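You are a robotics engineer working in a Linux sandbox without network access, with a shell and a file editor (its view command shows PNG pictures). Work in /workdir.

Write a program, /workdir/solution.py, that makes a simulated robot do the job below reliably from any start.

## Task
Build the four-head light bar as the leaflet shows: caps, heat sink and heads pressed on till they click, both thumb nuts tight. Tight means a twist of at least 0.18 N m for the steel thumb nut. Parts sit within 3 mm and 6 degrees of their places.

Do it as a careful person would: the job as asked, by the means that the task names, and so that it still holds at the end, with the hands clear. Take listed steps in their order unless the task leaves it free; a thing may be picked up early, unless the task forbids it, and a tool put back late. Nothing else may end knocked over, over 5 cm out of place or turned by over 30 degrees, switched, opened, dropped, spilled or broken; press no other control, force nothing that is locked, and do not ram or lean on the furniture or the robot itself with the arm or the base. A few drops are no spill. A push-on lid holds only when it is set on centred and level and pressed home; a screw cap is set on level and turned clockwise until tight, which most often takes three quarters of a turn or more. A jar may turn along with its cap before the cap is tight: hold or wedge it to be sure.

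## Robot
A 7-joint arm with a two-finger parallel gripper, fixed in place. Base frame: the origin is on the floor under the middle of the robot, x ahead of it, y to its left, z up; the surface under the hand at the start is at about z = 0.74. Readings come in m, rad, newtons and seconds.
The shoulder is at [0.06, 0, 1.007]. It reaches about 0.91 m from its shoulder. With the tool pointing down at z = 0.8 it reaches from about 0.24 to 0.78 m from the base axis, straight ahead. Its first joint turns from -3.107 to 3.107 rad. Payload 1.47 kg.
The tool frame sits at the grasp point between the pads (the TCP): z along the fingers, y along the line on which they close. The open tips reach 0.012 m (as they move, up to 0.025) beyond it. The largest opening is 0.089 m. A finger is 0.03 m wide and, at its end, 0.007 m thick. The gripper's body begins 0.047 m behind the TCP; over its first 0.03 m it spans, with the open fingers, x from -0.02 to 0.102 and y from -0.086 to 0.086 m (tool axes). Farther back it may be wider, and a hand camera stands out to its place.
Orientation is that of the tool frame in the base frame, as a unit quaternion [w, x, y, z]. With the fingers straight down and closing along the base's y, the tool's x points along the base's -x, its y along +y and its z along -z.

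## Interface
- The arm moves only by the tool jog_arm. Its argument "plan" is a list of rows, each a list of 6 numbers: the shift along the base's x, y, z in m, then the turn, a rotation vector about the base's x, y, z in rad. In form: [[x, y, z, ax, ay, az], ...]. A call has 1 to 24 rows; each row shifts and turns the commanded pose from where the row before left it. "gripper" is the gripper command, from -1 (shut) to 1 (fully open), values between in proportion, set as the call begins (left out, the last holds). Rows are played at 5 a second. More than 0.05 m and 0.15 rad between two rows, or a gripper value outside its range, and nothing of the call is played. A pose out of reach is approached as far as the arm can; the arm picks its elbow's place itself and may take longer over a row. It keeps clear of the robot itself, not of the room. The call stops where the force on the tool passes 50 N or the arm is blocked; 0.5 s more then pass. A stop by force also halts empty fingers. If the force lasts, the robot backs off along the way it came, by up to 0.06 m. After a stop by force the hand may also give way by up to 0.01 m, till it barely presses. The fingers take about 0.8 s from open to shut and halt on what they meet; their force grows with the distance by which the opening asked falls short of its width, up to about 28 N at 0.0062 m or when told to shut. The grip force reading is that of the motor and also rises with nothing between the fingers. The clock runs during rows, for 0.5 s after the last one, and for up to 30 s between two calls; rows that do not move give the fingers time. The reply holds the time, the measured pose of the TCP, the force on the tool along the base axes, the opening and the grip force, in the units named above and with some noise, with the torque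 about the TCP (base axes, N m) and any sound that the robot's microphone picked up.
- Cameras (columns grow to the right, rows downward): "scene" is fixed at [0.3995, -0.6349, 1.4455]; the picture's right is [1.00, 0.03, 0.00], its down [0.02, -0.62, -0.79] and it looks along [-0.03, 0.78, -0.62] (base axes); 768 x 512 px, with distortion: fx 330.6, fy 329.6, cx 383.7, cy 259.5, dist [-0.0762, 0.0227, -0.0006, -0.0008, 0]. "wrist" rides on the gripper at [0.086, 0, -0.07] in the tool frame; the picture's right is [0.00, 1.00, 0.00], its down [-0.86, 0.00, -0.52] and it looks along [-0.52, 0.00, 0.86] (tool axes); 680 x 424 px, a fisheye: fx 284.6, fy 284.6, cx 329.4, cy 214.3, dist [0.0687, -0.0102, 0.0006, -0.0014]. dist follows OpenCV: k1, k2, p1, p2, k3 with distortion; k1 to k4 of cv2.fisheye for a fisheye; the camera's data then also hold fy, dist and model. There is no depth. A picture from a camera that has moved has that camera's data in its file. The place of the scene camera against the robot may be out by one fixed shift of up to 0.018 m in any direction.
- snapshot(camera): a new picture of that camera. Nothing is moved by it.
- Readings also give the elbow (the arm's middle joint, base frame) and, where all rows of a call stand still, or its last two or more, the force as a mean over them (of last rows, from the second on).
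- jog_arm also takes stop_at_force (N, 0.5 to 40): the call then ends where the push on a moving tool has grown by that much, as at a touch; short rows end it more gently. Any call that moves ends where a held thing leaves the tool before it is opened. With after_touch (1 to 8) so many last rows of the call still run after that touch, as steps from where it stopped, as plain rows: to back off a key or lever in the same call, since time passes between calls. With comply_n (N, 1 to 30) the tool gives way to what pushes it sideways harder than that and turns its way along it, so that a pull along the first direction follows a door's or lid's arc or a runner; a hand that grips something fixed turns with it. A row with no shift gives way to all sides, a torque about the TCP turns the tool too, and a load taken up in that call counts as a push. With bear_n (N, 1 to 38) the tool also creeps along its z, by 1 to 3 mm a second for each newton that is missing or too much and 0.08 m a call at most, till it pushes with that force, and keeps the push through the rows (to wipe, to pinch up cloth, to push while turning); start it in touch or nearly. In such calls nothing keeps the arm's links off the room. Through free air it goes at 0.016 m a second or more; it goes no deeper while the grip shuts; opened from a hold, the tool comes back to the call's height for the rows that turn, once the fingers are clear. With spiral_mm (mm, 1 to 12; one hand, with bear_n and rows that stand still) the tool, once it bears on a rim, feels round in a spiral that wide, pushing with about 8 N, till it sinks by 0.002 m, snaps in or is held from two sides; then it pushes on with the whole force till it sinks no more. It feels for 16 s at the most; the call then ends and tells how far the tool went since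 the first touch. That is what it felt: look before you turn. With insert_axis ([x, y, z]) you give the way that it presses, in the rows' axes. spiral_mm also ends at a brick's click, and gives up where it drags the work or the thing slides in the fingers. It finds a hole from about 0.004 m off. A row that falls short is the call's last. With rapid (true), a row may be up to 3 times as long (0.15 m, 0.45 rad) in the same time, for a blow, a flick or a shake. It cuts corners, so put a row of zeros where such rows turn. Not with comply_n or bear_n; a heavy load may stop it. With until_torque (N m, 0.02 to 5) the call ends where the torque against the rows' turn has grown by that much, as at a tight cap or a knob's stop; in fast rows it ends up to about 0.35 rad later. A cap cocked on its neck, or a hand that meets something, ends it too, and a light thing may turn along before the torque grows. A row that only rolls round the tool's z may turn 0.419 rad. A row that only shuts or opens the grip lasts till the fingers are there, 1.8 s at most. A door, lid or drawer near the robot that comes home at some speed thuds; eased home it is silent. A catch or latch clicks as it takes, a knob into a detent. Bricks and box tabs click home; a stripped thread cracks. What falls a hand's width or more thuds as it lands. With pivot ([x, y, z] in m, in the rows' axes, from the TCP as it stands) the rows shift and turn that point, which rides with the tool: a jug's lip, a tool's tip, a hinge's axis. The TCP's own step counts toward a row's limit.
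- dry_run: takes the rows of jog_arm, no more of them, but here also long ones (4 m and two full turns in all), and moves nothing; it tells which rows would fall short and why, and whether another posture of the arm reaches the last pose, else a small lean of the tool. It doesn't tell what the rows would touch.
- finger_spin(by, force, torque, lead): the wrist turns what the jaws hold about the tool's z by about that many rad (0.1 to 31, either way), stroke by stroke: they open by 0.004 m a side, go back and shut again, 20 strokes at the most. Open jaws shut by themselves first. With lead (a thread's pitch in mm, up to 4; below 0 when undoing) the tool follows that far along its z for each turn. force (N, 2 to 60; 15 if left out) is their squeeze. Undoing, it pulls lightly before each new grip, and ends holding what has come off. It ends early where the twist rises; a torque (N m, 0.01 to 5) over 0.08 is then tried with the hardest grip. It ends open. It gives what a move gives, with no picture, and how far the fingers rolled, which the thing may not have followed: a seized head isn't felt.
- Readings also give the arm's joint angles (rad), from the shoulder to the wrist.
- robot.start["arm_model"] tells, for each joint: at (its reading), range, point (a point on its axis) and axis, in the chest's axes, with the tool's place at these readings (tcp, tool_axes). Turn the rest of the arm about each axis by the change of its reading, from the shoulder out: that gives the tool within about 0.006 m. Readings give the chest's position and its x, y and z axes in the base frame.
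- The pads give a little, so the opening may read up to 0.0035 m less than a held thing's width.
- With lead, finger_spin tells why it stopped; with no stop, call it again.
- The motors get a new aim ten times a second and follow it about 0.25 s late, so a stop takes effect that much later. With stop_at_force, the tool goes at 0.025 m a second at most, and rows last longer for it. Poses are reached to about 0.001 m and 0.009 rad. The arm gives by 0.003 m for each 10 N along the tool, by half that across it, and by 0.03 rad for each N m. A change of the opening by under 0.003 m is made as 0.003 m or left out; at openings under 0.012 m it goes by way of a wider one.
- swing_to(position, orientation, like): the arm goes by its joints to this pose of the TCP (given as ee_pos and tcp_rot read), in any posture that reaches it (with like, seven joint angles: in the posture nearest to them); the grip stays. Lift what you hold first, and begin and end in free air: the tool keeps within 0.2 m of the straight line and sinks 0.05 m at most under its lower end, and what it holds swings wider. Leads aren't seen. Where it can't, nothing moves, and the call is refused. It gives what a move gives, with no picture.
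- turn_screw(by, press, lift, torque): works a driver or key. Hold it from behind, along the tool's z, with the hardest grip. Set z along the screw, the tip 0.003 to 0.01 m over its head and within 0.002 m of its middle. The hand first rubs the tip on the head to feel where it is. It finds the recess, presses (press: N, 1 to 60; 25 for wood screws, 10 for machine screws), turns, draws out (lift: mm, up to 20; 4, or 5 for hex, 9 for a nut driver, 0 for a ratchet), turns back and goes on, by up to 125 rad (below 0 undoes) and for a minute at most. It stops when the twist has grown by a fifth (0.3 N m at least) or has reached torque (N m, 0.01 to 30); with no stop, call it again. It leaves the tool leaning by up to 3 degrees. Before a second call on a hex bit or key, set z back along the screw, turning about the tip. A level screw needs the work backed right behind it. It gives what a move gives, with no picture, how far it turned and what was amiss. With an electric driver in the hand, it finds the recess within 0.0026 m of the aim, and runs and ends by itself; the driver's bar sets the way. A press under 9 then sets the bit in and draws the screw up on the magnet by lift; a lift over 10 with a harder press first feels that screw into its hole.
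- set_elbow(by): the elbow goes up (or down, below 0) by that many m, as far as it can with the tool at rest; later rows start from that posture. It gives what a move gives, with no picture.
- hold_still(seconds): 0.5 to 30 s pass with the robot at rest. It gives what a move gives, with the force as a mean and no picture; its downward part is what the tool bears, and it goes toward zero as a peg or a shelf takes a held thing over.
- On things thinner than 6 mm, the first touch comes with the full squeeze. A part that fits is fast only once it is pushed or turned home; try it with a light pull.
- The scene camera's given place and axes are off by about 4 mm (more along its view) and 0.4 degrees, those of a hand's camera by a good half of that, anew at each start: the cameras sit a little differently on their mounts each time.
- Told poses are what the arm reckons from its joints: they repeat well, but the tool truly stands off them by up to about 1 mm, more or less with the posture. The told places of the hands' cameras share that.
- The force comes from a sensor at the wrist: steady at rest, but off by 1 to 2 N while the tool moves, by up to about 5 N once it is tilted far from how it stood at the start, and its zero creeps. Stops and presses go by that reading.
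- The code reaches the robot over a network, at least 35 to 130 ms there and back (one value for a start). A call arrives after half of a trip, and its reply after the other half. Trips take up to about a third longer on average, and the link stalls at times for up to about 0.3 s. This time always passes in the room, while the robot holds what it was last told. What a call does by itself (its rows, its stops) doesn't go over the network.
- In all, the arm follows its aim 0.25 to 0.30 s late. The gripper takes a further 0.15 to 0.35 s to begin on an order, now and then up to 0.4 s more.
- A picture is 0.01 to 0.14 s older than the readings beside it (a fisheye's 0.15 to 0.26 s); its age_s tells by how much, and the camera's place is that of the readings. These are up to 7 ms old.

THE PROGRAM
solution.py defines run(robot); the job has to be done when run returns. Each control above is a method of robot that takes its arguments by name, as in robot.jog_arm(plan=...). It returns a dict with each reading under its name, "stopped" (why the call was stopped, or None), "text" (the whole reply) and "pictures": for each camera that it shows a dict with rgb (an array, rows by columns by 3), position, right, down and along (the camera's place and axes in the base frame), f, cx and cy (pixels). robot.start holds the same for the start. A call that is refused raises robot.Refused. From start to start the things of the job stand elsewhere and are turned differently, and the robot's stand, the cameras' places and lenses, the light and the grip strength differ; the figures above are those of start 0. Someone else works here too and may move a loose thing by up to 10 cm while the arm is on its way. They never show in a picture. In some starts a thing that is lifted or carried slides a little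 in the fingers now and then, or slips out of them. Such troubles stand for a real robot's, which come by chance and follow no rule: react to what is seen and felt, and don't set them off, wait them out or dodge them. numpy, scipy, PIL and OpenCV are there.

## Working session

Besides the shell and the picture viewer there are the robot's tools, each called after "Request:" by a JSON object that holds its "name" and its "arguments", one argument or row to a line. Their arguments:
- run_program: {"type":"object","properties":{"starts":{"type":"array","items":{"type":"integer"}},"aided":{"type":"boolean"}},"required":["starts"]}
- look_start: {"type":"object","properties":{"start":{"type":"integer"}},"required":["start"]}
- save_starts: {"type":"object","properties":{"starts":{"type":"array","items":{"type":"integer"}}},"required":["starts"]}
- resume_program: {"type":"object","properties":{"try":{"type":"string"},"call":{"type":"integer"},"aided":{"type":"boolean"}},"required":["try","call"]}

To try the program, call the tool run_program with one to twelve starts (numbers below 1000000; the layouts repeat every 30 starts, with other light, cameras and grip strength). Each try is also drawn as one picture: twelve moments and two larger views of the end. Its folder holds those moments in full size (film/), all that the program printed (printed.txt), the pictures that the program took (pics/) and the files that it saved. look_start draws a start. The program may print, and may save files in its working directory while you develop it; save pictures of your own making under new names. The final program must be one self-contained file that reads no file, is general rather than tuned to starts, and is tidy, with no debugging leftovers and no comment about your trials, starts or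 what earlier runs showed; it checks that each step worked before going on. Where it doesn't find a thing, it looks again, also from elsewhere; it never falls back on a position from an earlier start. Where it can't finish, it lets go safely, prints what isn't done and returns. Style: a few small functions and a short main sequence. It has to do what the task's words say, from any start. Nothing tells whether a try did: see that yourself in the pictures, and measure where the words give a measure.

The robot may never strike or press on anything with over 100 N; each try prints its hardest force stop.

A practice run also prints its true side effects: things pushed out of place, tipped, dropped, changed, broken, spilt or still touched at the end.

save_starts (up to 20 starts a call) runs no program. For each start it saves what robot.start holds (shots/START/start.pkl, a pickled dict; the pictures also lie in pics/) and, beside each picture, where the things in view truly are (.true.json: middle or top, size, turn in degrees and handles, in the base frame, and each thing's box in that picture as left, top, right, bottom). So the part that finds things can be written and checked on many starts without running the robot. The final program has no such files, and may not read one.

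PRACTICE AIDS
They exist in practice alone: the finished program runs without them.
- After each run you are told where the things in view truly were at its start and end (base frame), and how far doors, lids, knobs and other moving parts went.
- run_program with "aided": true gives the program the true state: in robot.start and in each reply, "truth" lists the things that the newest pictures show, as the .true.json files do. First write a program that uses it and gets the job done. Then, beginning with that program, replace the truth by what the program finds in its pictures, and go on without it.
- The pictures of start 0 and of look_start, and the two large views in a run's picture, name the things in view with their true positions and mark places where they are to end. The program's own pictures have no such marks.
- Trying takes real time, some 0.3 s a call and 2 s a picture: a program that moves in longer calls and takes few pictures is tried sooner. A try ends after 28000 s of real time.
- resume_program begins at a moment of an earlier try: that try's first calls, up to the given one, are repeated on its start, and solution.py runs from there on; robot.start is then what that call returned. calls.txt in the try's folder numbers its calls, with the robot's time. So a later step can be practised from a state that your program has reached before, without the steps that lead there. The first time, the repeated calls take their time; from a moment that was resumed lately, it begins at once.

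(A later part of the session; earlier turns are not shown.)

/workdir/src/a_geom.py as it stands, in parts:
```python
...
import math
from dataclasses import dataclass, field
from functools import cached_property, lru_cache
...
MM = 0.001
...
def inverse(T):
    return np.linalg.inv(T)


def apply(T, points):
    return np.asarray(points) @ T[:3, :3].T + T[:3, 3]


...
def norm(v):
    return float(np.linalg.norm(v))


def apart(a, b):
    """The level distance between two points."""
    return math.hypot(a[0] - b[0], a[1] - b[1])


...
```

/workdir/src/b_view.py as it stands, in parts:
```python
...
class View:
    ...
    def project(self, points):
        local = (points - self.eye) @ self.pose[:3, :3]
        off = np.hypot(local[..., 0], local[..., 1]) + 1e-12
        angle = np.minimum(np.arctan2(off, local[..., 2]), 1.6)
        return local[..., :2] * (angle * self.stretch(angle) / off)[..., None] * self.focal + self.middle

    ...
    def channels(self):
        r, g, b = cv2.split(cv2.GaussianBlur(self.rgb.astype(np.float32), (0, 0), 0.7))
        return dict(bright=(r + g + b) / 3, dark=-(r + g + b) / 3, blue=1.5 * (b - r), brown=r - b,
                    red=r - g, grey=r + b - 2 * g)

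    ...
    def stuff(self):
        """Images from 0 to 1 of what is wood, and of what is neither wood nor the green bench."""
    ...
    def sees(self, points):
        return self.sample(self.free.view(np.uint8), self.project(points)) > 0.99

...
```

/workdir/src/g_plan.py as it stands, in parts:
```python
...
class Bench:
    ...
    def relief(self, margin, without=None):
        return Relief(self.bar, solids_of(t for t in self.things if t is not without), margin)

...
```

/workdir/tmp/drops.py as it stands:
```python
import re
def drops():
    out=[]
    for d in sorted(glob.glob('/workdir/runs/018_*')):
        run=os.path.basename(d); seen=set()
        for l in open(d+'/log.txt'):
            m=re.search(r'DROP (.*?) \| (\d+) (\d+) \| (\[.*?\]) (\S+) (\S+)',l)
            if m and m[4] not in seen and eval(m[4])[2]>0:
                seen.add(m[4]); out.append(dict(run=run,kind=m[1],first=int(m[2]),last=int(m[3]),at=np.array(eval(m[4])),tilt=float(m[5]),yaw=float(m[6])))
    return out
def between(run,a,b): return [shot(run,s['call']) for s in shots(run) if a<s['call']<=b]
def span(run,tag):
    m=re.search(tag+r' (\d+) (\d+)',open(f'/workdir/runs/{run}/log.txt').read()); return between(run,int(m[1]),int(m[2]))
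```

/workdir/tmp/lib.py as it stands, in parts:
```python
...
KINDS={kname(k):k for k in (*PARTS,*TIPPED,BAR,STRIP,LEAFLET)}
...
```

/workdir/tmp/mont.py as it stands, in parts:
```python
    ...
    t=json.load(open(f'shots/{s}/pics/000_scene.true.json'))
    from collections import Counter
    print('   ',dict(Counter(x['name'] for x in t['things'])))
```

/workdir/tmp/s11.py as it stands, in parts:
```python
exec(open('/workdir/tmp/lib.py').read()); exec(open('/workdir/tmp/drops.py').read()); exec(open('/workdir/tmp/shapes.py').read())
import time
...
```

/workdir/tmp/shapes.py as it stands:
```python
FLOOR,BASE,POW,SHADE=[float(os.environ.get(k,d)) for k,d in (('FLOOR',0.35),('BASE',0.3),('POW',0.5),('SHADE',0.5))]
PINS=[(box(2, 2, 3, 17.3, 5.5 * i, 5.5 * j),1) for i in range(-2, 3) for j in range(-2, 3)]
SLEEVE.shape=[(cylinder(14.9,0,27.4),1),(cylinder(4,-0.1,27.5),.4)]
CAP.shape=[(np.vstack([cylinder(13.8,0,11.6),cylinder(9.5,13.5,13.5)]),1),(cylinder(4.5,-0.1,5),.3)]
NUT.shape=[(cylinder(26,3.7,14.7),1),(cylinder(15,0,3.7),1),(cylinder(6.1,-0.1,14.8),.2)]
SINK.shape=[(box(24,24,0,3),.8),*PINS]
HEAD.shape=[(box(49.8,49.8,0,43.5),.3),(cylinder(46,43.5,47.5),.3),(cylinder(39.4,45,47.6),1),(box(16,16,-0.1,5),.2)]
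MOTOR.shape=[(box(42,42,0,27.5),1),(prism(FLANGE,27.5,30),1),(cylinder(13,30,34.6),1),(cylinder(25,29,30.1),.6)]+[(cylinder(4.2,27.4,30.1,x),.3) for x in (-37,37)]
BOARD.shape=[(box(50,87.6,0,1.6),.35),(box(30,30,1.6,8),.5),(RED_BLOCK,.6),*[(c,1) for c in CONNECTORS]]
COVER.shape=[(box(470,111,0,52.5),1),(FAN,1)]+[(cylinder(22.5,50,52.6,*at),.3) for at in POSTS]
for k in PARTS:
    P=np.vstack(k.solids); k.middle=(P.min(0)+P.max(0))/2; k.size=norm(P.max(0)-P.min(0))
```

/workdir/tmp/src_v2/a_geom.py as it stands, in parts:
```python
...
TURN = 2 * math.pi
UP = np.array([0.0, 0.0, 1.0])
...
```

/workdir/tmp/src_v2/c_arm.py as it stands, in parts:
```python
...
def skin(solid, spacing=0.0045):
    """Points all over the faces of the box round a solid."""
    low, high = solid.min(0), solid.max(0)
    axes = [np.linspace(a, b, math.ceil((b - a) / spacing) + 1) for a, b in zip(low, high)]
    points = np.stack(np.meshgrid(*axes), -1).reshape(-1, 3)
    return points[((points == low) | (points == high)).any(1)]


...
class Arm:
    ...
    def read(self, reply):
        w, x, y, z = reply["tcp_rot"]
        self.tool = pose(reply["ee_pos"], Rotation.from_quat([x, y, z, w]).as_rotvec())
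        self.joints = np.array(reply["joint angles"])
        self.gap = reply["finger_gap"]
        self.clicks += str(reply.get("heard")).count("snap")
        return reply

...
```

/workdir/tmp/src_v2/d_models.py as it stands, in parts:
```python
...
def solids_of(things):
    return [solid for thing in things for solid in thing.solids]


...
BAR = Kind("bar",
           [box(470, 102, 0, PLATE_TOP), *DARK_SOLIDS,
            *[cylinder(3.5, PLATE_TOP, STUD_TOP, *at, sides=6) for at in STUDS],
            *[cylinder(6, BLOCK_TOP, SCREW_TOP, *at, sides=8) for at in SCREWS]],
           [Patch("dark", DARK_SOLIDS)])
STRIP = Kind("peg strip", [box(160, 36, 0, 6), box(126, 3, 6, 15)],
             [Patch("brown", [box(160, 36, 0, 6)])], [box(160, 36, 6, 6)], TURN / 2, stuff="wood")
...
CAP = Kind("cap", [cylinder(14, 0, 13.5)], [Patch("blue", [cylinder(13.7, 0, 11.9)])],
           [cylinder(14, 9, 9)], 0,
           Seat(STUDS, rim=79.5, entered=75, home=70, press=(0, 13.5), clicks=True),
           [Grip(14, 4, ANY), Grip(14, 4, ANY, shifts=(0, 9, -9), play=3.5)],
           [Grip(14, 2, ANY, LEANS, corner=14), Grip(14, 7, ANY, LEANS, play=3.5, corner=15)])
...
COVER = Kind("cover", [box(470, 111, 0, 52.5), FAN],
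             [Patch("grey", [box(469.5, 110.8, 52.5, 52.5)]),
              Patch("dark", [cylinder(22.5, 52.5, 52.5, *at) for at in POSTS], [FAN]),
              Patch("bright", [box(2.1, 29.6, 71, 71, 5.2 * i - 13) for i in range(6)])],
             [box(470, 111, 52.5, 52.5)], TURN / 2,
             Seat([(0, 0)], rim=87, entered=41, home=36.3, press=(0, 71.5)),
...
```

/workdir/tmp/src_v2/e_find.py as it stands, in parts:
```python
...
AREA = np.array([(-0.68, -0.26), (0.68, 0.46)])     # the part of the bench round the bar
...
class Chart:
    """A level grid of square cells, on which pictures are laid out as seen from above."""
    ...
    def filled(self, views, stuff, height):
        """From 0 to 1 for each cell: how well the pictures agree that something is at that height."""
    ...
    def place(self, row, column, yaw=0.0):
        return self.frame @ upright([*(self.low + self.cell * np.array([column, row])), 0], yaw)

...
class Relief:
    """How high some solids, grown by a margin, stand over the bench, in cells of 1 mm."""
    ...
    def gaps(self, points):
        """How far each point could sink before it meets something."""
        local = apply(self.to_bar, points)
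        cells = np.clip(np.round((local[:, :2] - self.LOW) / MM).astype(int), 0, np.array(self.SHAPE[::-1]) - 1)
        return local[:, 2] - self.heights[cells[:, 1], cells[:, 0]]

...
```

```bash
cd /workdir; cat > src/f_stray.py <<'E'
# ---------------------------------------------------------------- finding a part that has fallen

def all_round(count):
    """Directions spread evenly over the sphere."""
    z, angle = np.linspace(-1, 1, 2 * count + 1)[1::2], np.arange(count) * math.pi * (3 - math.sqrt(5))
    return np.c_[np.sqrt(1 - z * z) * np.cos(angle), np.sqrt(1 - z * z) * np.sin(angle), z]


SIGHTS = all_round(300)


def hull_edges(hull, spacing):
    """Short pieces of a hull's edges: their middles, their runs and the normals of their two faces."""
    pieces = []
    for face, (corners, others) in enumerate(zip(hull.simplices, hull.neighbors)):
        for corner, other in enumerate(others):
            a, b = hull.points[np.delete(corners, corner)]
            normals, count = hull.equations[[face, other], :3], math.ceil(norm(b - a) / spacing)
            if face < other and normals[0] @ normals[1] < 0.9999:
                pieces += [(a + (b - a) * (i + 0.5) / count, (b - a) / count, *normals) for i in range(count)]
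    return pieces


def first_hits(hulls, points, sight):
    """How far beyond each point a look from this side meets a hull, with the normal there and which it is."""
    depths, normals = [], []
    for hull in hulls:
        planes = hull.equations
        rate = planes[:, :3] @ sight + 1e-9
        reach = (points @ planes[:, :3].T + planes[:, 3]) / rate
        front = np.where(rate > 0, reach, -np.inf)
        depths.append(np.where(front.max(1) < reach[:, rate < 0].min(1) - 1e-5, front.max(1), np.inf))
        normals.append(planes[front.argmax(1), :3])
    nearest, each = np.argmin(depths, 0), np.arange(len(points))
    return np.array(depths)[nearest, each], np.array(normals)[nearest, each], nearest


def some_of(weights, count):
    run = np.cumsum(weights)
    return np.searchsorted(run, (np.arange(count) + 0.5) * run[-1] / count)


@lru_cache
def sketches(kind):
    """What shows of a part from each of the sights: points on its edges, with their runs, their faces'
    normals and their whole length; and points on its faces, with their normals and shades."""
    hulls = [ConvexHull(solid - kind.middle) for solid, _ in kind.shape]
    shades = np.array([shade for _, shade in kind.shape])
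    edges = np.array([piece for hull in hulls for piece in hull_edges(hull, kind.size / 15)])
    points, runs, sides = edges[:, 0], edges[:, 1], edges[:, 2:]
    rays = np.random.default_rng(0).uniform(-0.5, 0.5, (600, 3)) * np.ptp(points, axis=0)
    sharp, rows = sides.prod(1).sum(1) < 0.6, []
    for sight in SIGHTS:
        facing = sides @ sight > 0
        shown = np.flatnonzero(facing.any(1) & (sharp | ~facing.all(1)))
        shown = shown[first_hits(hulls, points[shown], sight)[0] > -0.0003]
        lengths = np.linalg.norm(np.cross(runs[shown], sight), axis=1)
        shown = shown[some_of(lengths, 96)]
        depths, normals, solids = first_hits(hulls, rays, sight)
        hit = some_of(np.isfinite(depths), 96)
        rows.append((points[shown], runs[shown], (sides * facing[..., None])[shown], lengths.sum(),
                     rays[hit] - depths[hit, None] * sight, normals[hit], shades[solids[hit]]))
    return [np.array(column, np.float32) for column in zip(*rows)]


def likeness(view, images, kind, turns, places, stride):
    """How well a picture bears out a part in each of these attitudes and places.

    Its edges have to show, above all those of the faces that the light from above makes bright;
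    its faces have to be shaded so, and not to be bare bench."""
    sight = (np.einsum("ni,nij->nj", view.eye - places, turns) @ SIGHTS.T).argmax(1)
    points, runs, sides, length, spots, normals, shades = (
        table[sight, ::stride] if table.ndim > 1 else table[sight] / table.mean() for table in sketches(kind))
    lines, bright, bare = images

    def pixels(points):
        return view.project(points @ turns.transpose(0, 2, 1) + places[:, None])

    def at(image, pixels):
        return image[tuple(np.clip(np.round(pixels), 0, view.size - 1).astype(int).T[::-1])].T

    def light(normals):
        return np.maximum(0, np.einsum("n...i,ni->n...", normals, turns[:, 2])) ** 2

    starts, spots = pixels(points), pixels(spots)
    way = (pixels(points + runs) - starts) @ (1, 1j)
    match = (at(lines, starts) * np.conj(way) / (way + 1e-9)).real
    edges = np.average(match, 1, WEAK + light(sides).max(2))
    both = np.array([at(bright, spots) + 10, shades * (0.4 + 0.6 * light(normals))])
    seen, due = both / both.mean(2, keepdims=True) - 1
    shading = (2 * (seen * due).mean(1) + 0.01) / ((seen ** 2 + due ** 2).mean(1) + 0.01)
    return (edges - BASE) * length ** POW + SHADE * shading - BARE * at(bare, spots).mean(1)


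def clues(view, kind, blur):
    """A picture's edges, brightness and what can't be this part, for a search that may be off by blur pixels."""
    bare = 1 - np.nan_to_num(view.stuff["part"], nan=1) * view.free
    if kind is CAP:
        bare = np.clip(2 - view.channels["blue"] / 30, 0, 1)
    lines = ndimage.gaussian_filter(view.lines, blur) * 2.5 * blur
    return lines / np.maximum(1, abs(lines)), ndimage.gaussian_filter(view.channels["bright"], blur - 1), bare


class Search:
    """Tries a part in many attitudes and places against some pictures."""

    def __init__(self, views, kind, relief):
        self.views, self.kind, self.relief = views, kind, relief
        self.random = np.random.default_rng(0)
        self.skin = 0.92 * (np.vstack([skin(s, kind.size / 5) for s in kind.solids]) - kind.middle)

    def clearance(self, turns, places):
        points = self.skin @ turns.transpose(0, 2, 1) + places[:, None]
        return self.relief.gaps(points.reshape(-1, 3)).reshape(len(places), -1).min(1)

    def scores(self, turns, places, images, stride=1):
        """The mean likeness in the three most telling of the four pictures that show each place best."""
        clarity = np.array([view.clarity(places) * view.sees(places) for view in self.views])
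        chosen = (clarity >= np.sort(clarity, 0)[-4:][0]) & (clarity > 0)
        scores = np.full(clarity.shape, -0.3)
        for view, image, row, some in zip(self.views, images, scores, chosen):
            row[some] = likeness(view, image, self.kind, turns[some], places[some], stride)
        return np.sort(scores, 0)[-3:].mean(0)

    def dropped(self, spots):
        """The part lying at these spots, mostly on one of its faces."""
        count, random = len(spots), self.random
        tilts = np.choose(random.choice(5, count, p=(0.25, 0.3, 0.1, 0.2, 0.15)),
                          [0, TURN / 4, TURN / 2, 0.8 * random.random(count), math.pi * random.random(count)])
        angles = np.c_[random.integers(4, size=count) * TURN / 4, tilts, TURN * random.random(count)]
        turns = Rotation.from_euler("zyz", angles).as_matrix()
        return turns, spots - self.clearance(turns, spots)[:, None] * UP + 0.04 * self.kind.size * UP / 2

    def improved(self, turns, places, images, step, stride, tries=8):
        """Each attitude and place, or the best of a few near it, with its score."""
        turns, places = np.repeat(turns, tries, 0), np.repeat(places, tries, 0)
        steps = step * self.random.normal(size=(len(turns), 6)) * (self.random.random((len(turns), 6)) < 0.5)
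        steps *= self.random.lognormal(0, 0.8, (len(turns), 1))
        steps[::tries] = 0
        turns = Rotation.from_rotvec(steps[:, 3:] / (0.4 * self.kind.size)).as_matrix() @ turns
        places = places + steps[:, :3]
        clearance = self.clearance(turns, places)
        scores = self.scores(turns, places, images, stride) - 20 * np.maximum(abs(clearance - 0.003) - 0.004, 0)
        best = scores.reshape(-1, tries).argmax(1) + np.arange(0, len(turns), tries)
        return turns[best], places[best], scores[best]

    def results(self, spots, count):
        """Poses in which the pictures may show the part near these spots, with their scores, the best first."""
        spots = spots[self.random.integers(len(spots), size=count)] + self.random.normal(0, 0.002, (count, 3))
        images = [clues(view, self.kind, 2.5) for view in self.views]
        turns, places, scores = map(np.concatenate, zip(*(
            self.improved(*self.dropped(some), images, 0, 3, tries=1) for some in np.array_split(spots, count // 5000))))
        for blur, keep, step, rounds, stride in ((2.5, 150, 0.002, 4, 3), (1.5, 50, 0.001, 8, 2), (1, 12, 0.0006, 16, 1)):
            order = np.argsort(-scores)
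            tilts = np.digitize(turns[order, 2, 2], (-0.7, 0.7, 0.98))
            best = np.concatenate([order[tilts == group][:keep] for group in range(4)])
            turns, places = turns[best], places[best]
            images = [clues(view, self.kind, blur) for view in self.views]
            for _ in range(rounds):
                turns, places, scores = self.improved(turns, places, images, step, stride)
        poses = np.tile(np.eye(4), (len(turns), 1, 1))
        poses[:, :3, :3], poses[:, :3, 3] = turns, places - turns @ self.kind.middle
        return [(scores[i], poses[i]) for i in np.argsort(-scores)]
E
sed -i "1s/.*/FLOOR,BASE,POW,SHADE,WEAK,BARE=[float(os.environ.get(k,d)) for k,d in (('FLOOR',0.35),('BASE',0.2),('POW',0.5),('SHADE',0.5),('WEAK',0.25),('BARE',0.7))]/" tmp/shapes.py
export OMP_NUM_THREADS=1 OPENBLAS_NUM_THREADS=1; time python tmp/s11.py "heat sink,thumb nut"
```

```text
ok  123 heat sink  z   9 tilt  180/ 177 err  1.2 sc 0.72 alt 0.18 14s
ok  124 heat sink  z  48 tilt  180/ 179 err  1.7 sc 0.77 alt 0.23 6s
ok  125 heat sink  z  11 tilt   90/  91 err  2.4 sc 0.65 alt 0.30 6s
ok  126 heat sink  z   9 tilt  180/ 175 err  1.0 sc 0.74 alt 0.20 9s
BAD 127 heat sink  z  66 tilt   89/  99 err 12.5 sc 0.39 alt 0.39 14s
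ok  128 heat sink  z  12 tilt   90/  93 err  1.8 sc 0.63 alt 0.56 6s
ok  129 heat sink  z   9 tilt    0/   3 err  0.6 sc 0.27 alt 0.13 6s
BAD 130 heat sink  z  52 tilt   16/  86 err 16.4 sc 0.23 alt 0.21 8s
ok  131 heat sink  z   9 tilt    0/   1 err  1.0 sc 0.29 alt 0.13 10s
ok  132 heat sink  z  11 tilt   90/  90 err  1.3 sc 0.67 alt 0.25 9s
BAD 133 heat sink  z  53 tilt   57/ 113 err  5.6 sc 0.44 alt 0.41 10s
ok  134 heat sink  z   8 tilt  180/ 178 err  1.0 sc 0.74 alt 0.15 9s
ok  123 thumb nut  z  12 tilt   90/  90 err  1.5 sc 0.43 alt -0.12 12s
ok  123 thumb nut  z  12 tilt   90/  89 err  1.2 sc 0.39 alt -0.16 9s
ok  125 thumb nut  z  99 tilt   29/  27 err  1.1 sc 0.86 alt 0.68 9s
ok  125 thumb nut  z  97 tilt    0/   6 err  0.9 sc 0.93 alt 0.68 8s
ok  126 thumb nut  z  12 tilt   90/  89 err  1.5 sc 0.43 alt -0.17 9s
ok  126 thumb nut  z   7 tilt    0/   1 err  0.6 sc 0.95 alt 0.73 6s
ok  128 thumb nut  z  98 tilt  180/ 179 err  2.0 sc 1.02 alt 0.84 9s
ok  128 thumb nut  z  98 tilt    0/   4 err  2.3 sc 0.95 alt 0.71 10s
ok  129 thumb nut  z  13 tilt   90/  90 err  0.6 sc 0.39 alt -0.02 7s
ok  131 thumb nut  z  98 tilt  180/ 179 err  1.2 sc 1.04 alt 0.90 8s
ok  131 thumb nut  z  98 tilt    0/   3 err  1.1 sc 0.96 alt 0.73 7s
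ok  132 thumb nut  z  11 tilt   90/  87 err  2.4 sc 0.41 alt -0.11 10s
ok  132 thumb nut  z   6 tilt    0/   2 err  2.4 sc 0.97 alt 0.77 9s
ok  134 thumb nut  z   6 tilt    0/   1 err  2.0 sc 0.93 alt 0.70 10s
ok  134 thumb nut  z  97 tilt    0/   5 err  0.3 sc 0.91 alt 0.66 10s
24 27
real	2m17.299s
user	3m52.672s
sys	0m7.194s
```

```bash
cd /workdir; export OMP_NUM_THREADS=1 OPENBLAS_NUM_THREADS=1; time python tmp/s11.py "cap,sleeve,head,motor,board"
```

```text
ok  127 board      z  50 tilt  171/ 169 err  1.0 sc 0.45 alt 0.05 15s
ok  128 board      z   6 tilt    0/   1 err  1.2 sc 0.85 alt 0.19 12s
ok  130 board      z  57 tilt   15/  14 err  0.3 sc 0.60 alt 0.13 11s
ok  133 board      z  53 tilt    0/   1 err  1.6 sc 0.60 alt 0.10 11s
ok  123 cap        z   7 tilt   88/  90 err  1.3 sc 1.03 alt 0.86 13s
ok  124 cap        z  46 tilt    0/   6 err  1.4 sc 0.40 alt 0.25 10s
ok  124 cap        z  46 tilt    0/   6 err  1.6 sc 0.92 alt 0.73 10s
ok  124 cap        z   6 tilt   88/  92 err  1.3 sc 0.96 alt 0.82 11s
ok  126 cap        z   7 tilt    0/   2 err  1.1 sc 0.95 alt 0.80 9s
ok  127 cap        z  46 tilt    0/   2 err  0.2 sc 0.69 alt 0.55 9s
ok  127 cap        z  46 tilt    0/   3 err  0.3 sc 0.89 alt 0.65 12s
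ok  127 cap        z  46 tilt    0/   8 err  1.3 sc 0.12 alt 0.05 12s
ok  127 cap        z   6 tilt   87/  85 err  1.6 sc 0.99 alt 0.94 10s
ok  129 cap        z   7 tilt   88/  85 err  1.0 sc 1.04 alt 0.94 16s
ok  130 cap        z   7 tilt    0/   4 err  2.1 sc 0.93 alt 0.82 10s
ok  130 cap        z  76 tilt    0/   5 err  1.7 sc 0.85 alt 0.67 8s
ok  130 cap        z   8 tilt  146/ 148 err  1.2 sc 0.97 alt 0.91 9s
ok  132 cap        z   6 tilt   88/  89 err  0.5 sc 0.98 alt 0.97 12s
BAD 133 cap        z   6 tilt   88/  62 err 33.7 sc -0.10 alt -0.20 10s
ok  133 cap        z  46 tilt   88/  98 err  2.0 sc 0.59 alt 0.49 6s
ok  133 cap        z   6 tilt    0/   1 err  1.5 sc 0.94 alt 0.79 12s
ok  133 cap        z   6 tilt  180/ 178 err  1.5 sc 1.09 alt 0.85 10s
ok  125 head       z 122 tilt   25/  24 err  0.8 sc 0.78 alt 0.32 9s
ok  125 head       z 123 tilt   27/  20 err  1.9 sc 0.65 alt 0.23 9s
ok  125 head       z 121 tilt   21/  19 err  1.1 sc 0.77 alt 0.36 13s
ok  128 head       z  25 tilt    0/   1 err  1.2 sc 0.97 alt 0.46 9s
ok  130 head       z  25 tilt   90/  90 err  1.9 sc 0.70 alt 0.37 9s
ok  131 head       z  25 tilt  180/ 177 err  0.5 sc 0.74 alt 0.47 10s
BAD 123 motor      z  62 tilt   90/  92 err  5.2 sc 0.49 alt 0.06 16s
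ok  124 motor      z  16 tilt    0/   0 err  2.1 sc 0.81 alt 0.25 9s
ok  125 motor      z  16 tilt  180/ 176 err  2.0 sc 0.72 alt 0.28 10s
ok  126 motor      z  18 tilt  175/ 177 err  1.7 sc 0.59 alt 0.22 9s
ok  127 motor      z  16 tilt    0/   1 err  0.9 sc 0.84 alt 0.29 15s
ok  128 motor      z  22 tilt   90/  90 err  1.2 sc 0.56 alt -0.23 8s
ok  129 motor      z  25 tilt   24/  16 err  2.6 sc 0.89 alt 0.21 11s
ok  130 motor      z  17 tilt    0/   1 err  1.7 sc 0.83 alt 0.27 13s
ok  131 motor      z  17 tilt  180/ 177 err  0.9 sc 0.69 alt 0.25 9s
ok  132 motor      z  61 tilt   90/  88 err  2.9 sc 0.43 alt 0.12 9s
ok  123 sleeve     z  47 tilt   90/  91 err  2.1 sc 0.87 alt 0.22 12s
ok  123 sleeve     z  54 tilt    0/   1 err  0.9 sc 0.83 alt 0.22 10s
ok  123 sleeve     z  47 tilt   90/  91 err  1.4 sc 0.77 alt 0.38 9s
ok  126 sleeve     z  47 tilt   90/  89 err  0.4 sc 0.90 alt 0.34 11s
ok  126 sleeve     z  54 tilt    0/ 179 err  0.5 sc 0.90 alt 0.32 17s
ok  126 sleeve     z  54 tilt    0/ 179 err  0.5 sc 0.90 alt 0.24 7s
ok  129 sleeve     z  54 tilt    0/   1 err  0.9 sc 0.88 alt 0.21 10s
ok  129 sleeve     z  47 tilt   90/  92 err  1.0 sc 0.84 alt 0.23 20s
ok  129 sleeve     z  54 tilt    0/   2 err  0.9 sc 0.87 alt 0.28 8s
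ok  132 sleeve     z  53 tilt    0/   2 err  1.3 sc 0.65 alt 0.21 7s
ok  132 sleeve     z  46 tilt   90/  88 err  1.4 sc 0.63 alt 0.21 9s
47 49
real	4m32.210s
user	7m8.850s
sys	0m9.263s
```

```bash
cd /workdir; python - <<'E'
p='src/f_stray.py'; s=open(p).read()
a=s.index("        for blur, keep, step, rounds, stride in"); b=s.index("            images = [clues(view, self.kind, blur)")
s=s[:a]+'''        for blur, keep, step, rounds, stride in ((2.5, 600, 0.002, 4, 3), (1.5, 200, 0.001, 8, 2), (1, 48, 0.0006, 16, 1)):
            best = varied(turns, places, scores, keep)
            turns, places = turns[best], places[best]
'''+s[b:]
s=s.replace('''class Search:''','''def varied(turns, places, scores, count):
    """The indices of the best scores, with a handicap for each better one that is tilted and placed alike."""
    groups = np.c_[np.digitize(turns[:, 2, 2], (-0.7, 0.7, 0.98)), np.round(places[:, :2] / 0.03)]
    order, better = np.argsort(-scores)[:30 * count], Counter()
    handicaps = []
    for group in map(tuple, groups[order]):
        better[group] += 1
        handicaps.append(4 * better[group] / count)
    return order[np.argsort(handicaps - scores[order])[:count]]


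class Search:''')
open(p,'w').write(s)
p='src/a_geom.py'; s=open(p).read()
s=s.replace("from dataclasses","from collections import Counter\nfrom dataclasses")
open(p,'w').write(s)
E
cat > tmp/s13.py <<'E'
exec(open('/workdir/tmp/lib.py').read()); exec(open('/workdir/tmp/drops.py').read()); exec(open('/workdir/tmp/shapes.py').read())
import time
from multiprocessing import Pool
D=drops(); TAG=os.environ.get('TAG','TOUR')
def one(job):
    run,kind=job; k=KINDS[kind]
    vs=span(run,TAG); v=vs[0]; bar=v.bar
    known=v.fitted+v.loose
    t=time.time()
    chart=Chart(bar,AREA,0.004); filled=chart.filled(vs,'part',0.007)>0.5
    spots=np.array([chart.place(r,c)[:3,3] for r,c in np.argwhere(filled)])
    outline=v.s['state']['outline']
    spots=spots[[cv2.pointPolygonTest(outline,(float(p[0]),float(p[1])),False)>0 for p in spots]]
    big=[x for x in known if x.kind in (BAR,COVER)]
    spots=spots[Relief(bar,solids_of([x for x in known if x not in big and x not in v.fitted and x.kind is not STRIP]),0.012).gaps(spots+0.001*UP)>0]
    onbig=Relief(bar,solids_of(big),0).gaps(spots+0.001*UP)<0
    spots=np.vstack([spots,spots[~onbig],spots[~onbig]])
    S=Search(vs,k,Relief(bar,solids_of(known)))
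    res=S.results(spots,100000)
    peaks=[]
    for sc,T in res:
        m=apply(inverse(bar),apply(T,k.middle))/MM
        if all(apart(m,p)>15 for _,p,_ in peaks): peaks.append((sc,m,T))
    mine=[d for d in D if d['run']==run and d['kind']==kind and d['last']<v.s['call']]
    others=[d for d in D if d['run']==run and d['kind']!=kind]
    def tag(m):
        for d in mine:
            if apart(m,d['at'])<12: return f"*{d['tilt']:.0f}"
        for d in others:
            if apart(m,d['at'])<30: return d['kind'][:3]
        return f"({m[0]:.0f},{m[1]:.0f},{m[2]:.0f})"
    miss=[f"{d['at'].astype(int).tolist()}t{d['tilt']:.0f}" for d in mine if all(apart(m,d['at'])>12 for _,m,_ in peaks[:6])]
    return f"{run[-3:]} {kind:9} n{len(spots)} {time.time()-t:.0f}s "+' '.join(f"{sc:.2f}{tag(m)}" for sc,m,_ in peaks[:5])+(' MISS '+' '.join(miss) if miss else '')
jobs=sorted({(d['run'],d['kind']) for d in D if d['kind'] in sys.argv[1].split(',')},key=lambda j:j[::-1])
with Pool(2) as p:
    for l in p.imap(one,jobs): print(l,flush=True)
E
export OMP_NUM_THREADS=1 OPENBLAS_NUM_THREADS=1; time python tmp/s13.py "cap,sleeve,head,motor,board,heat sink,thumb nut"
```

```text
127 board     n10662 36s 0.42(97,170,59) 0.40(114,170,58) 0.35(-19,78,75) 0.32(-90,77,73) 0.30(-174,170,58) MISS [0, -18, 50]t171
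128 board     n9619 34s 0.73*0 0.24mot 0.20(115,41,115) 0.20(124,15,114) 0.17(77,13,116)
130 board     n12788 28s 0.43(105,203,63) 0.41(183,204,58) 0.41*15 0.31(148,205,59) 0.28mot
133 board     n11164 29s 0.39(-76,73,53) 0.37*0 0.31(-126,61,43) 0.27(-51,81,82) 0.25(164,182,59)
123 cap       n13383 27s 0.90*88 -0.03(-237,58,7) -0.06(-222,65,8) -0.10mot -0.11(240,166,62)
124 cap       n11108 29s 0.97*88 0.95*0 0.88(82,-43,46) 0.82*0
126 cap       n11110 30s 0.94*0
127 cap       n10662 26s 0.93*87 0.75*0 0.53*0 0.38*0
129 cap       n10352 30s 0.98*88 -0.02thu
130 cap       n12788 24s 0.95*0 0.87*146 0.80*0
132 cap       n10726 25s 0.88*88 0.07(8,-56,45)
133 cap       n11164 25s 0.78*0 0.55*180 0.44*88 MISS [173, -62, 6]t88
125 head      n7790 25s 0.76*25 0.66*27 0.48(110,17,121) 0.41(-85,0,121) 0.28(163,-26,120)
128 head      n9619 26s 0.93(216,153,25) 0.86(104,27,115) MISS [107, -167, 25]t0
130 head      n12788 25s 0.47*90 0.21(-52,174,95) 0.20(19,169,99) 0.19(161,-31,70) 0.15(-90,197,77)
131 head      n11577 22s 0.89*180 0.61(-90,41,115) 0.53(53,99,24) 0.17(-79,25,120) 0.17mot
123 heat sink n13383 31s 0.67*180 0.51(21,155,86) 0.44(11,171,82) 0.40(4,154,82) 0.39(39,154,87)
124 heat sink n11108 43s 0.68*180 0.57(36,182,79) 0.57(22,166,82) 0.47(37,165,84) 0.31(-504,-70,16)
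125 heat sink n7790 28s 0.57*90 0.37(-10,-10,120) 0.31(-544,-218,17) 0.31thu 0.30(-510,-225,21)
126 heat sink n11110 23s 0.67*180 0.51(87,169,83) 0.31(363,18,11) 0.26(194,15,96) 0.26(19,183,69)
127 heat sink n10662 26s 0.37(-6,135,82) 0.37*89 0.31(-66,92,67) 0.28(-122,88,64) 0.27mot
128 heat sink n9619 23s 0.52*90 0.32(224,147,21) 0.30(-434,-217,15) 0.30thu 0.29(95,30,108)
129 heat sink n10352 24s 0.48(15,133,88) 0.38(21,148,82) 0.36(1,148,83) 0.34(432,33,20) 0.28sle MISS [315, 130, 9]t0
130 heat sink n12788 24s 0.49(-9,166,86) 0.48(-4,183,84) 0.31mot 0.30boa 0.30mot MISS [28, -15, 52]t16
131 heat sink n11577 21s 0.36thu 0.35(-31,60,106) 0.34hea 0.33mot 0.30hea MISS [386, 42, 9]t0
132 heat sink n10726 25s 0.40*90 0.32mot 0.32(-65,95,57) 0.29(-188,185,66) 0.29(393,54,16)
133 heat sink n11164 23s 0.49(-12,150,84) 0.47(-7,134,84) 0.37*57 0.31(-14,-9,55) 0.25(-218,87,68)
134 heat sink n7083 22s 0.64*180 0.34thu 0.32thu 0.23(-32,37,104) 0.23(585,-218,19)
123 motor     n13383 26s 0.57*90 0.41(547,-15,25) 0.37(564,-12,21) 0.29sle 0.23(131,103,74)
124 motor     n11108 28s 0.68*0 0.22(93,108,75) 0.21(45,111,70) 0.20(64,109,76) 0.17(119,112,74)
125 motor     n7790 21s 0.52*180 0.31hea 0.31hea 0.28hea 0.21thu
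126 motor     n11110 24s 0.18(350,12,44) 0.17(363,22,23) 0.15(3,26,65) 0.14(-78,160,77) 0.13(222,-34,106) MISS [-16, -119, 18]t175
127 motor     n10662 26s 0.82*0 0.29(-41,83,75) 0.27(-15,86,90) 0.22(-85,82,74) 0.22(-110,84,72)
128 motor     n9619 22s 0.34*90 0.31(98,17,112) 0.25(217,151,24) 0.24(120,23,109) 0.20(85,27,114)
129 motor     n10352 28s 0.76*24 0.35(449,21,25) 0.21(-48,72,78) 0.21(8,173,76) 0.21(-122,61,66)
130 motor     n12788 24s 0.84*0 0.23(517,27,27) 0.18hea 0.17hea 0.17(-64,199,77)
131 motor     n11577 22s 0.54*180 0.29hea 0.29hea 0.26(-81,42,111) 0.14(43,100,17)
132 motor     n10726 25s 0.52*90 0.34(-7,84,76) 0.28(384,46,23) 0.28(14,73,79) 0.23(404,62,22)
123 sleeve    n13383 24s 0.80*0 0.72(-229,62,7) 0.67*90 0.63(547,-8,22) 0.51hea MISS [-154, 39, 47]t90
126 sleeve    n11110 24s 0.87*90 0.87*0 0.83*0 0.52hea 0.43(42,156,63)
129 sleeve    n10352 23s 0.79*0 0.75*0 0.65mot 0.45(428,28,18) 0.45*90
132 sleeve    n10726 25s 0.88(-63,98,61) 0.87*0 0.52(-25,127,79) 0.46hea 0.41(378,54,14) MISS [-82, 5, 46]t90
123 thumb nut n13383 24s 0.56hea 0.50mot 0.49(44,159,84) 0.47(-4,154,81) 0.40(-178,-26,52) MISS [603, -148, 12]t90 [354, 287, 12]t90
Still running in the background as job /tmp/bash_jobs.1000/eb6e10be7d60 (pid 6127).
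```

```bash
cd /workdir; ls src tmp; wc -l src/*; cat tmp/build.sh; cat src/a_geom.py src/b_view.py
```

```text
src:
a_geom.py
b_view.py
c_arm.py
d_models.py
e_find.py
f_stray.py
g_plan.py
h_work.py

tmp:
bars.pkl
base.py
build.sh
cal21.pkl
cam.py
d0.py
d1.py
d2.py
d3.py
d4.py
d5.py
d6.py
d7.py
dev.py
dims.pkl
dims.py
drops.py
e1.py
e2.py
e3.py
e4.py
e5.py
exp_drop.py
found30.pkl
found32.pkl
found35.pkl
found37.pkl
found38.pkl
found41.pkl
found42.pkl
found45.pkl
found47.pkl
found54.pkl
found58.pkl
found59.pkl
l.png
l0.png
l1.png
l2.png
l3.png
l4.png
l42.png
l5.png
lib.py
m1.py
m_parts.py
m_phys.py
m_scene0.png
m_scene1.png
m_survey.py
m_wrist0.png
m_wrist1.png
mont.py
o1.txt
o2.txt
p1.py
p2.py
p3.py
p4.py
pfit.py
q1.py
q2.py
q3.py
q4.py
s1.py
s10.py
s11.py
s12.py
s13.py
s2.py
s3.py
shapes.py
show.sh
src_v1
src_v2
state16.pkl
sumlog.py
sv30.pkl
sv32.pkl
sv35.pkl
sv37.pkl
sv38.pkl
sv41.pkl
sv42.pkl
sv45.pkl
sv47.pkl
sv54.pkl
sv58.pkl
sv59.pkl
t1.py
t2.py
t3.py
t4.py
t5.py
t6.py
tab.py
tri1.py
v1.py
v2.py
   94 src/a_geom.py
  177 src/b_view.py
  196 src/c_arm.py
  207 src/d_models.py
  214 src/e_find.py
  172 src/f_stray.py
  238 src/g_plan.py
  339 src/h_work.py
 1637 total
#!/bin/bash
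# build.sh dev [resume_state] | build.sh final
cd /workdir
if [ "$1" = final ]; then cat src/[a-y]_*.py | grep -v '#DEV$' > solution.py
else cat src/[a-y]_*.py tmp/dev.py > solution.py; [ -n "$2" ] && echo "RESUME='$2'" >> solution.py; fi
python -c "import ast;ast.parse(open('/workdir/solution.py').read())"
import itertools
import math
from collections import Counter
from dataclasses import dataclass, field
from functools import cached_property, lru_cache

import cv2
import numpy as np
from scipy import ndimage
from scipy.spatial import ConvexHull
from scipy.spatial.transform import Rotation

MM = 0.001
TURN = 2 * math.pi
UP = np.array([0.0, 0.0, 1.0])
FINGERS_DOWN = np.diag([-1.0, 1.0, -1.0, 1.0])


class Trouble(Exception):
    """A step did not work out."""


# ---------------------------------------------------------------- geometry

def pose(xyz=(0, 0, 0), turn=(0, 0, 0)):
    """A 4x4 pose from a place and a rotation vector."""
    T = np.eye(4)
    T[:3, :3] = cv2.Rodrigues(np.array(turn, float))[0]
    T[:3, 3] = xyz
    return T


def upright(xyz, yaw):
    return pose(xyz, (0, 0, yaw))


def shifted(T, shift):
    return pose(shift) @ T


def turned_about(point, turn):
    return pose(point, turn) @ pose(-np.asarray(point))


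def inverse(T):
    return np.linalg.inv(T)


def apply(T, points):
    return np.asarray(points) @ T[:3, :3].T + T[:3, 3]


def yaw_of(T):
    return math.atan2(T[1, 0], T[0, 0])


def lean_of(T):
    return math.acos(min(1.0, abs(T[2, 2])))


def turn_between(A, B):
    return Rotation.from_matrix(B[:3, :3] @ A[:3, :3].T).as_rotvec()


def wrap(angle, period=TURN):
    return (angle + period / 2) % period - period / 2


def norm(v):
    return float(np.linalg.norm(v))


def apart(a, b):
    """The level distance between two points."""
    return math.hypot(a[0] - b[0], a[1] - b[1])


def prism(corners, z0, z1):
    """The vertices, in m, of an upright convex prism that is given in mm."""
    return MM * np.array([(x, y, z) for z in sorted({z0, z1}) for x, y in corners], float)


def cylinder(diameter, z0, z1, x=0.0, y=0.0, sides=32):
    angles = np.arange(sides) * TURN / sides
    return prism(diameter / 2 * np.c_[np.cos(angles), np.sin(angles)] + (x, y), z0, z1)


def box(length, width, z0, z1, x=0.0, y=0.0, bevel=0.0):
    a, b = length / 2, width / 2
    corners = {(sx * (a - dx) + x, sy * (b - dy) + y)
               for sx in (-1, 1) for sy in (-1, 1) for dx, dy in ((bevel, 0), (0, bevel))}
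    return prism(sorted(corners), z0, z1)


# ---------------------------------------------------------------- pictures

class View:
    """A picture from the wrist's fisheye camera, with the pose that it was taken from."""

    def __init__(self, picture, mount=np.eye(4), in_front=()):
        self.told = np.eye(4)
        self.told[:3] = np.c_[picture["right"], picture["down"], picture["along"],
                              picture["position"]]
        self.focal = np.array([picture["f"], picture["fy"]])
        self.middle = np.array([picture["cx"], picture["cy"]])
        self.dist = picture["dist"]
        self.rgb = picture["rgb"]
        self.size = np.array(self.rgb.shape[1::-1])
        self.remount(mount)
        self.free = self.lit_area() & ~self.mask_of(in_front, grow=4)

    def remount(self, mount):
        self.pose = self.told @ mount
        self.eye = self.pose[:3, 3]

    def lit_area(self):
        u, v = np.meshgrid(*[np.arange(n) for n in self.size])
        inside = (np.minimum(u, v) > 2) & (u < self.size[0] - 3) & (v < self.size[1] - 3)
        return inside & (np.hypot(u - self.size[0] / 2, v - self.size[1] / 2) < 0.46 * self.size[0])

    def stretch(self, angle):
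        k, a2 = self.dist, angle * angle
        return 1 + a2 * (k[0] + a2 * (k[1] + a2 * (k[2] + a2 * k[3])))

    def project(self, points):
        local = (points - self.eye) @ self.pose[:3, :3]
        off = np.hypot(local[..., 0], local[..., 1]) + 1e-12
        angle = np.minimum(np.arctan2(off, local[..., 2]), 1.6)
        return local[..., :2] * (angle * self.stretch(angle) / off)[..., None] * self.focal + self.middle

    def clarity(self, points):
        """Greater for points that are seen from near by and from straight above."""
        rel = self.eye - points
        square = (rel * rel).sum(-1)
        return np.maximum(rel[..., 2], 0) ** 4 / square ** 3

    @cached_property
    def channels(self):
        r, g, b = cv2.split(cv2.GaussianBlur(self.rgb.astype(np.float32), (0, 0), 0.7))
        return dict(bright=(r + g + b) / 3, dark=-(r + g + b) / 3, blue=1.5 * (b - r), brown=r - b,
                    red=r - g, grey=r + b - 2 * g)

    @cached_property
    def stuff(self):
        """Images from 0 to 1 of what is wood, and of what is neither wood nor the green bench."""
        level = np.log(cv2.GaussianBlur(self.rgb.astype(np.float32), (0, 0), 0.7) + 12)
        tint = level[..., 1:2] - level[..., ::2]
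        green = self.free & (tint.sum(-1) > 0.35) & (tint.min(-1) > 0) & (level[..., 1] > 4)
        if green.sum() < 500:
            return dict.fromkeys(("wood", "part"), np.full(green.shape, np.nan))
        bench = np.median(tint[green], 0)
        wood = np.clip(((tint - bench) @ (-1, 1) - 0.3) / 0.2, 0, 1)
        other_tint = (np.linalg.norm(tint - bench, axis=-1) / norm(bench) - 0.3) / 0.4
        darker = (np.median(level[..., 1][green]) - level[..., 1] - 0.6) / 0.3
        return dict(wood=wood, part=np.clip(np.maximum(other_tint, darker), 0, 1) * (1 - wood))

    @cached_property
    def lines(self):
        """The picture's thinned edges as complex numbers: their clearness, at twice their direction."""
        level = np.log(cv2.GaussianBlur(self.rgb.astype(np.float32), (0, 0), 0.8) + 40)
        slopes = cv2.Sobel(level, -1, 1, 0) + 1j * cv2.Sobel(level, -1, 0, 1)
        doubled = (slopes ** 2).sum(-1)
        steep, across = np.sqrt(abs(doubled)), np.angle(doubled) / 2
        step = np.stack([np.cos(across), np.sin(across)], -1)
        pixels = np.stack(np.meshgrid(*map(np.arange, self.size)), -1)
        ridge = (steep >= self.sample(steep, pixels + step)) & (steep >= self.sample(steep, pixels - step))
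        clear = np.clip(steep / max(FLOOR, 3 * np.median(steep[self.free])) - 0.7, 0, 1)
        return -np.exp(2j * across) * clear * ridge * self.free

    def sample(self, image, pixels):
        return ndimage.map_coordinates(image, [pixels[..., 1], pixels[..., 0]], order=1,
                                       output=np.float32)

    def sees(self, points):
        return self.sample(self.free.view(np.uint8), self.project(points)) > 0.99

    def outline(self, solid, step=2.0):
        """Points on a convex solid's silhouette, their pixels and outward directions there."""
        rel = solid - self.eye
        axes = FINGERS_DOWN[:3, :3] if rel[:, 2].max() < -0.02 else self.pose[:3, :3]
        local = rel @ axes
        flat = (local[:, :2] / np.maximum(local[:, 2:], 1e-3)).astype(np.float32)
        ring = solid[cv2.convexHull(flat, returnPoints=False)[:, 0]]
        ring = np.vstack([ring, ring[:1]])
        run = np.r_[0, np.cumsum(np.linalg.norm(np.diff(self.project(ring), axis=0), axis=1))]
        marks = np.linspace(0, run[-1], int(np.clip(run[-1] / step, 12, 300)), endpoint=False)
        points = np.stack([np.interp(marks, run, ring[:, i]) for i in range(3)], 1)
        pixels = self.project(points)
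        along = np.roll(pixels, -1, 0) - np.roll(pixels, 1, 0)
        outward = along[:, ::-1] * (1, -1) / (np.linalg.norm(along, axis=1, keepdims=True) + 1e-9)
        return points, pixels, outward

    def paint(self, outlines, grow=0):
        mask = np.zeros(self.size[::-1], np.uint8)
        for pixels in outlines:
            cv2.fillPoly(mask, [np.round(pixels * 8).astype(np.int32)], 1, shift=3)
        if grow:
            mask = cv2.dilate(mask, np.ones((2 * grow + 1,) * 2, np.uint8))
        return mask > 0

    def mask_of(self, solids, grow=0):
        return self.paint([self.outline(solid)[1] for solid in solids], grow)


@dataclass
class Patch:
    """Convex solids whose common outline is stronger in one colour channel than what surrounds it."""
    channel: str
    solids: list
    hidden_by: list = field(default_factory=list)
    weight: float = 1.0


@dataclass
class Edges:
    """Points of a model's outline, in its frame, with the pixels at which a picture shows them."""
    view: View
    points: np.ndarray
    pixels: np.ndarray
    outward: np.ndarray
    strength: np.ndarray
    weight: np.ndarray
    bloom: np.ndarray

    def misses(self, T, bloom=0.0):
        shown = self.view.project(apply(T, self.points))
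        return ((shown - self.pixels) * self.outward).sum(1) + bloom * self.bloom


def strongest_step(view, image, pixels, outward, reach):
    """Where the image falls most steeply along each outward direction, and how clearly."""
    steps = np.arange(-reach - 1, reach + 1.01, 0.5)
    values = view.sample(image, pixels[:, None] + steps[:, None] * outward[:, None])
    fall = values[:, :-2] - values[:, 2:]
    steps = steps[1:-1]
    best = (fall * np.exp(-0.5 * (steps / reach) ** 2))[:, 1:-1].argmax(1) + 1
    before, peak, after = (fall[np.arange(len(best)), best + i] for i in (-1, 0, 1))
    bend = np.minimum(before - 2 * peak + after, -1e-3)
    offset = steps[best] + 0.5 * np.clip(0.5 * (before - after) / bend, -2, 2)
    return pixels + offset[:, None] * outward, np.clip((peak - 3) / 9, 0, 1)


def find_edges(view, patches, T, reach, hidden):
    rows = []
    for patch in patches:
        outlines = [view.outline(apply(T, solid)) for solid in patch.solids]
        points, pixels, outward = (np.concatenate(part) for part in zip(*outlines))
        closed = hidden | view.mask_of([apply(T, s) for s in patch.hidden_by], grow=2)
        covered = closed | view.paint([o[1] for o in outlines])
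        keep = view.sample((~closed).view(np.uint8), pixels) > 0.99
        keep &= view.sample((~covered).view(np.uint8), pixels + 2.5 * outward) > 0.5
        found, strength = strongest_step(view, view.channels[patch.channel], pixels[keep],
                                         outward[keep], reach)
        bloom = {"bright": 1.0, "dark": -1.0}.get(patch.channel, 0.0)
        rows.append((apply(inverse(T), points[keep]), found, outward[keep], strength,
                     np.full(len(found), patch.weight), np.full(len(found), bloom)))
    return Edges(view, *(np.concatenate(part) for part in zip(*rows)))


def solve(misses, weights, spread, scale):
    """Robust least squares for small corrections, each expected within its spread of zero."""
    x = np.zeros(len(spread))
    base = misses(x)
    slopes = np.stack([(misses(1e-3 * s * e) - base) / 1e-3
                       for s, e in zip(spread, np.eye(len(x)))], 1)
    for _ in range(8):
        weight = weights / (1 + ((base + slopes @ x) / scale) ** 2) ** 2
        x = np.linalg.solve(slopes.T * weight @ slopes + np.eye(len(x)), -slopes.T * weight @ base)
    return x * spread
```

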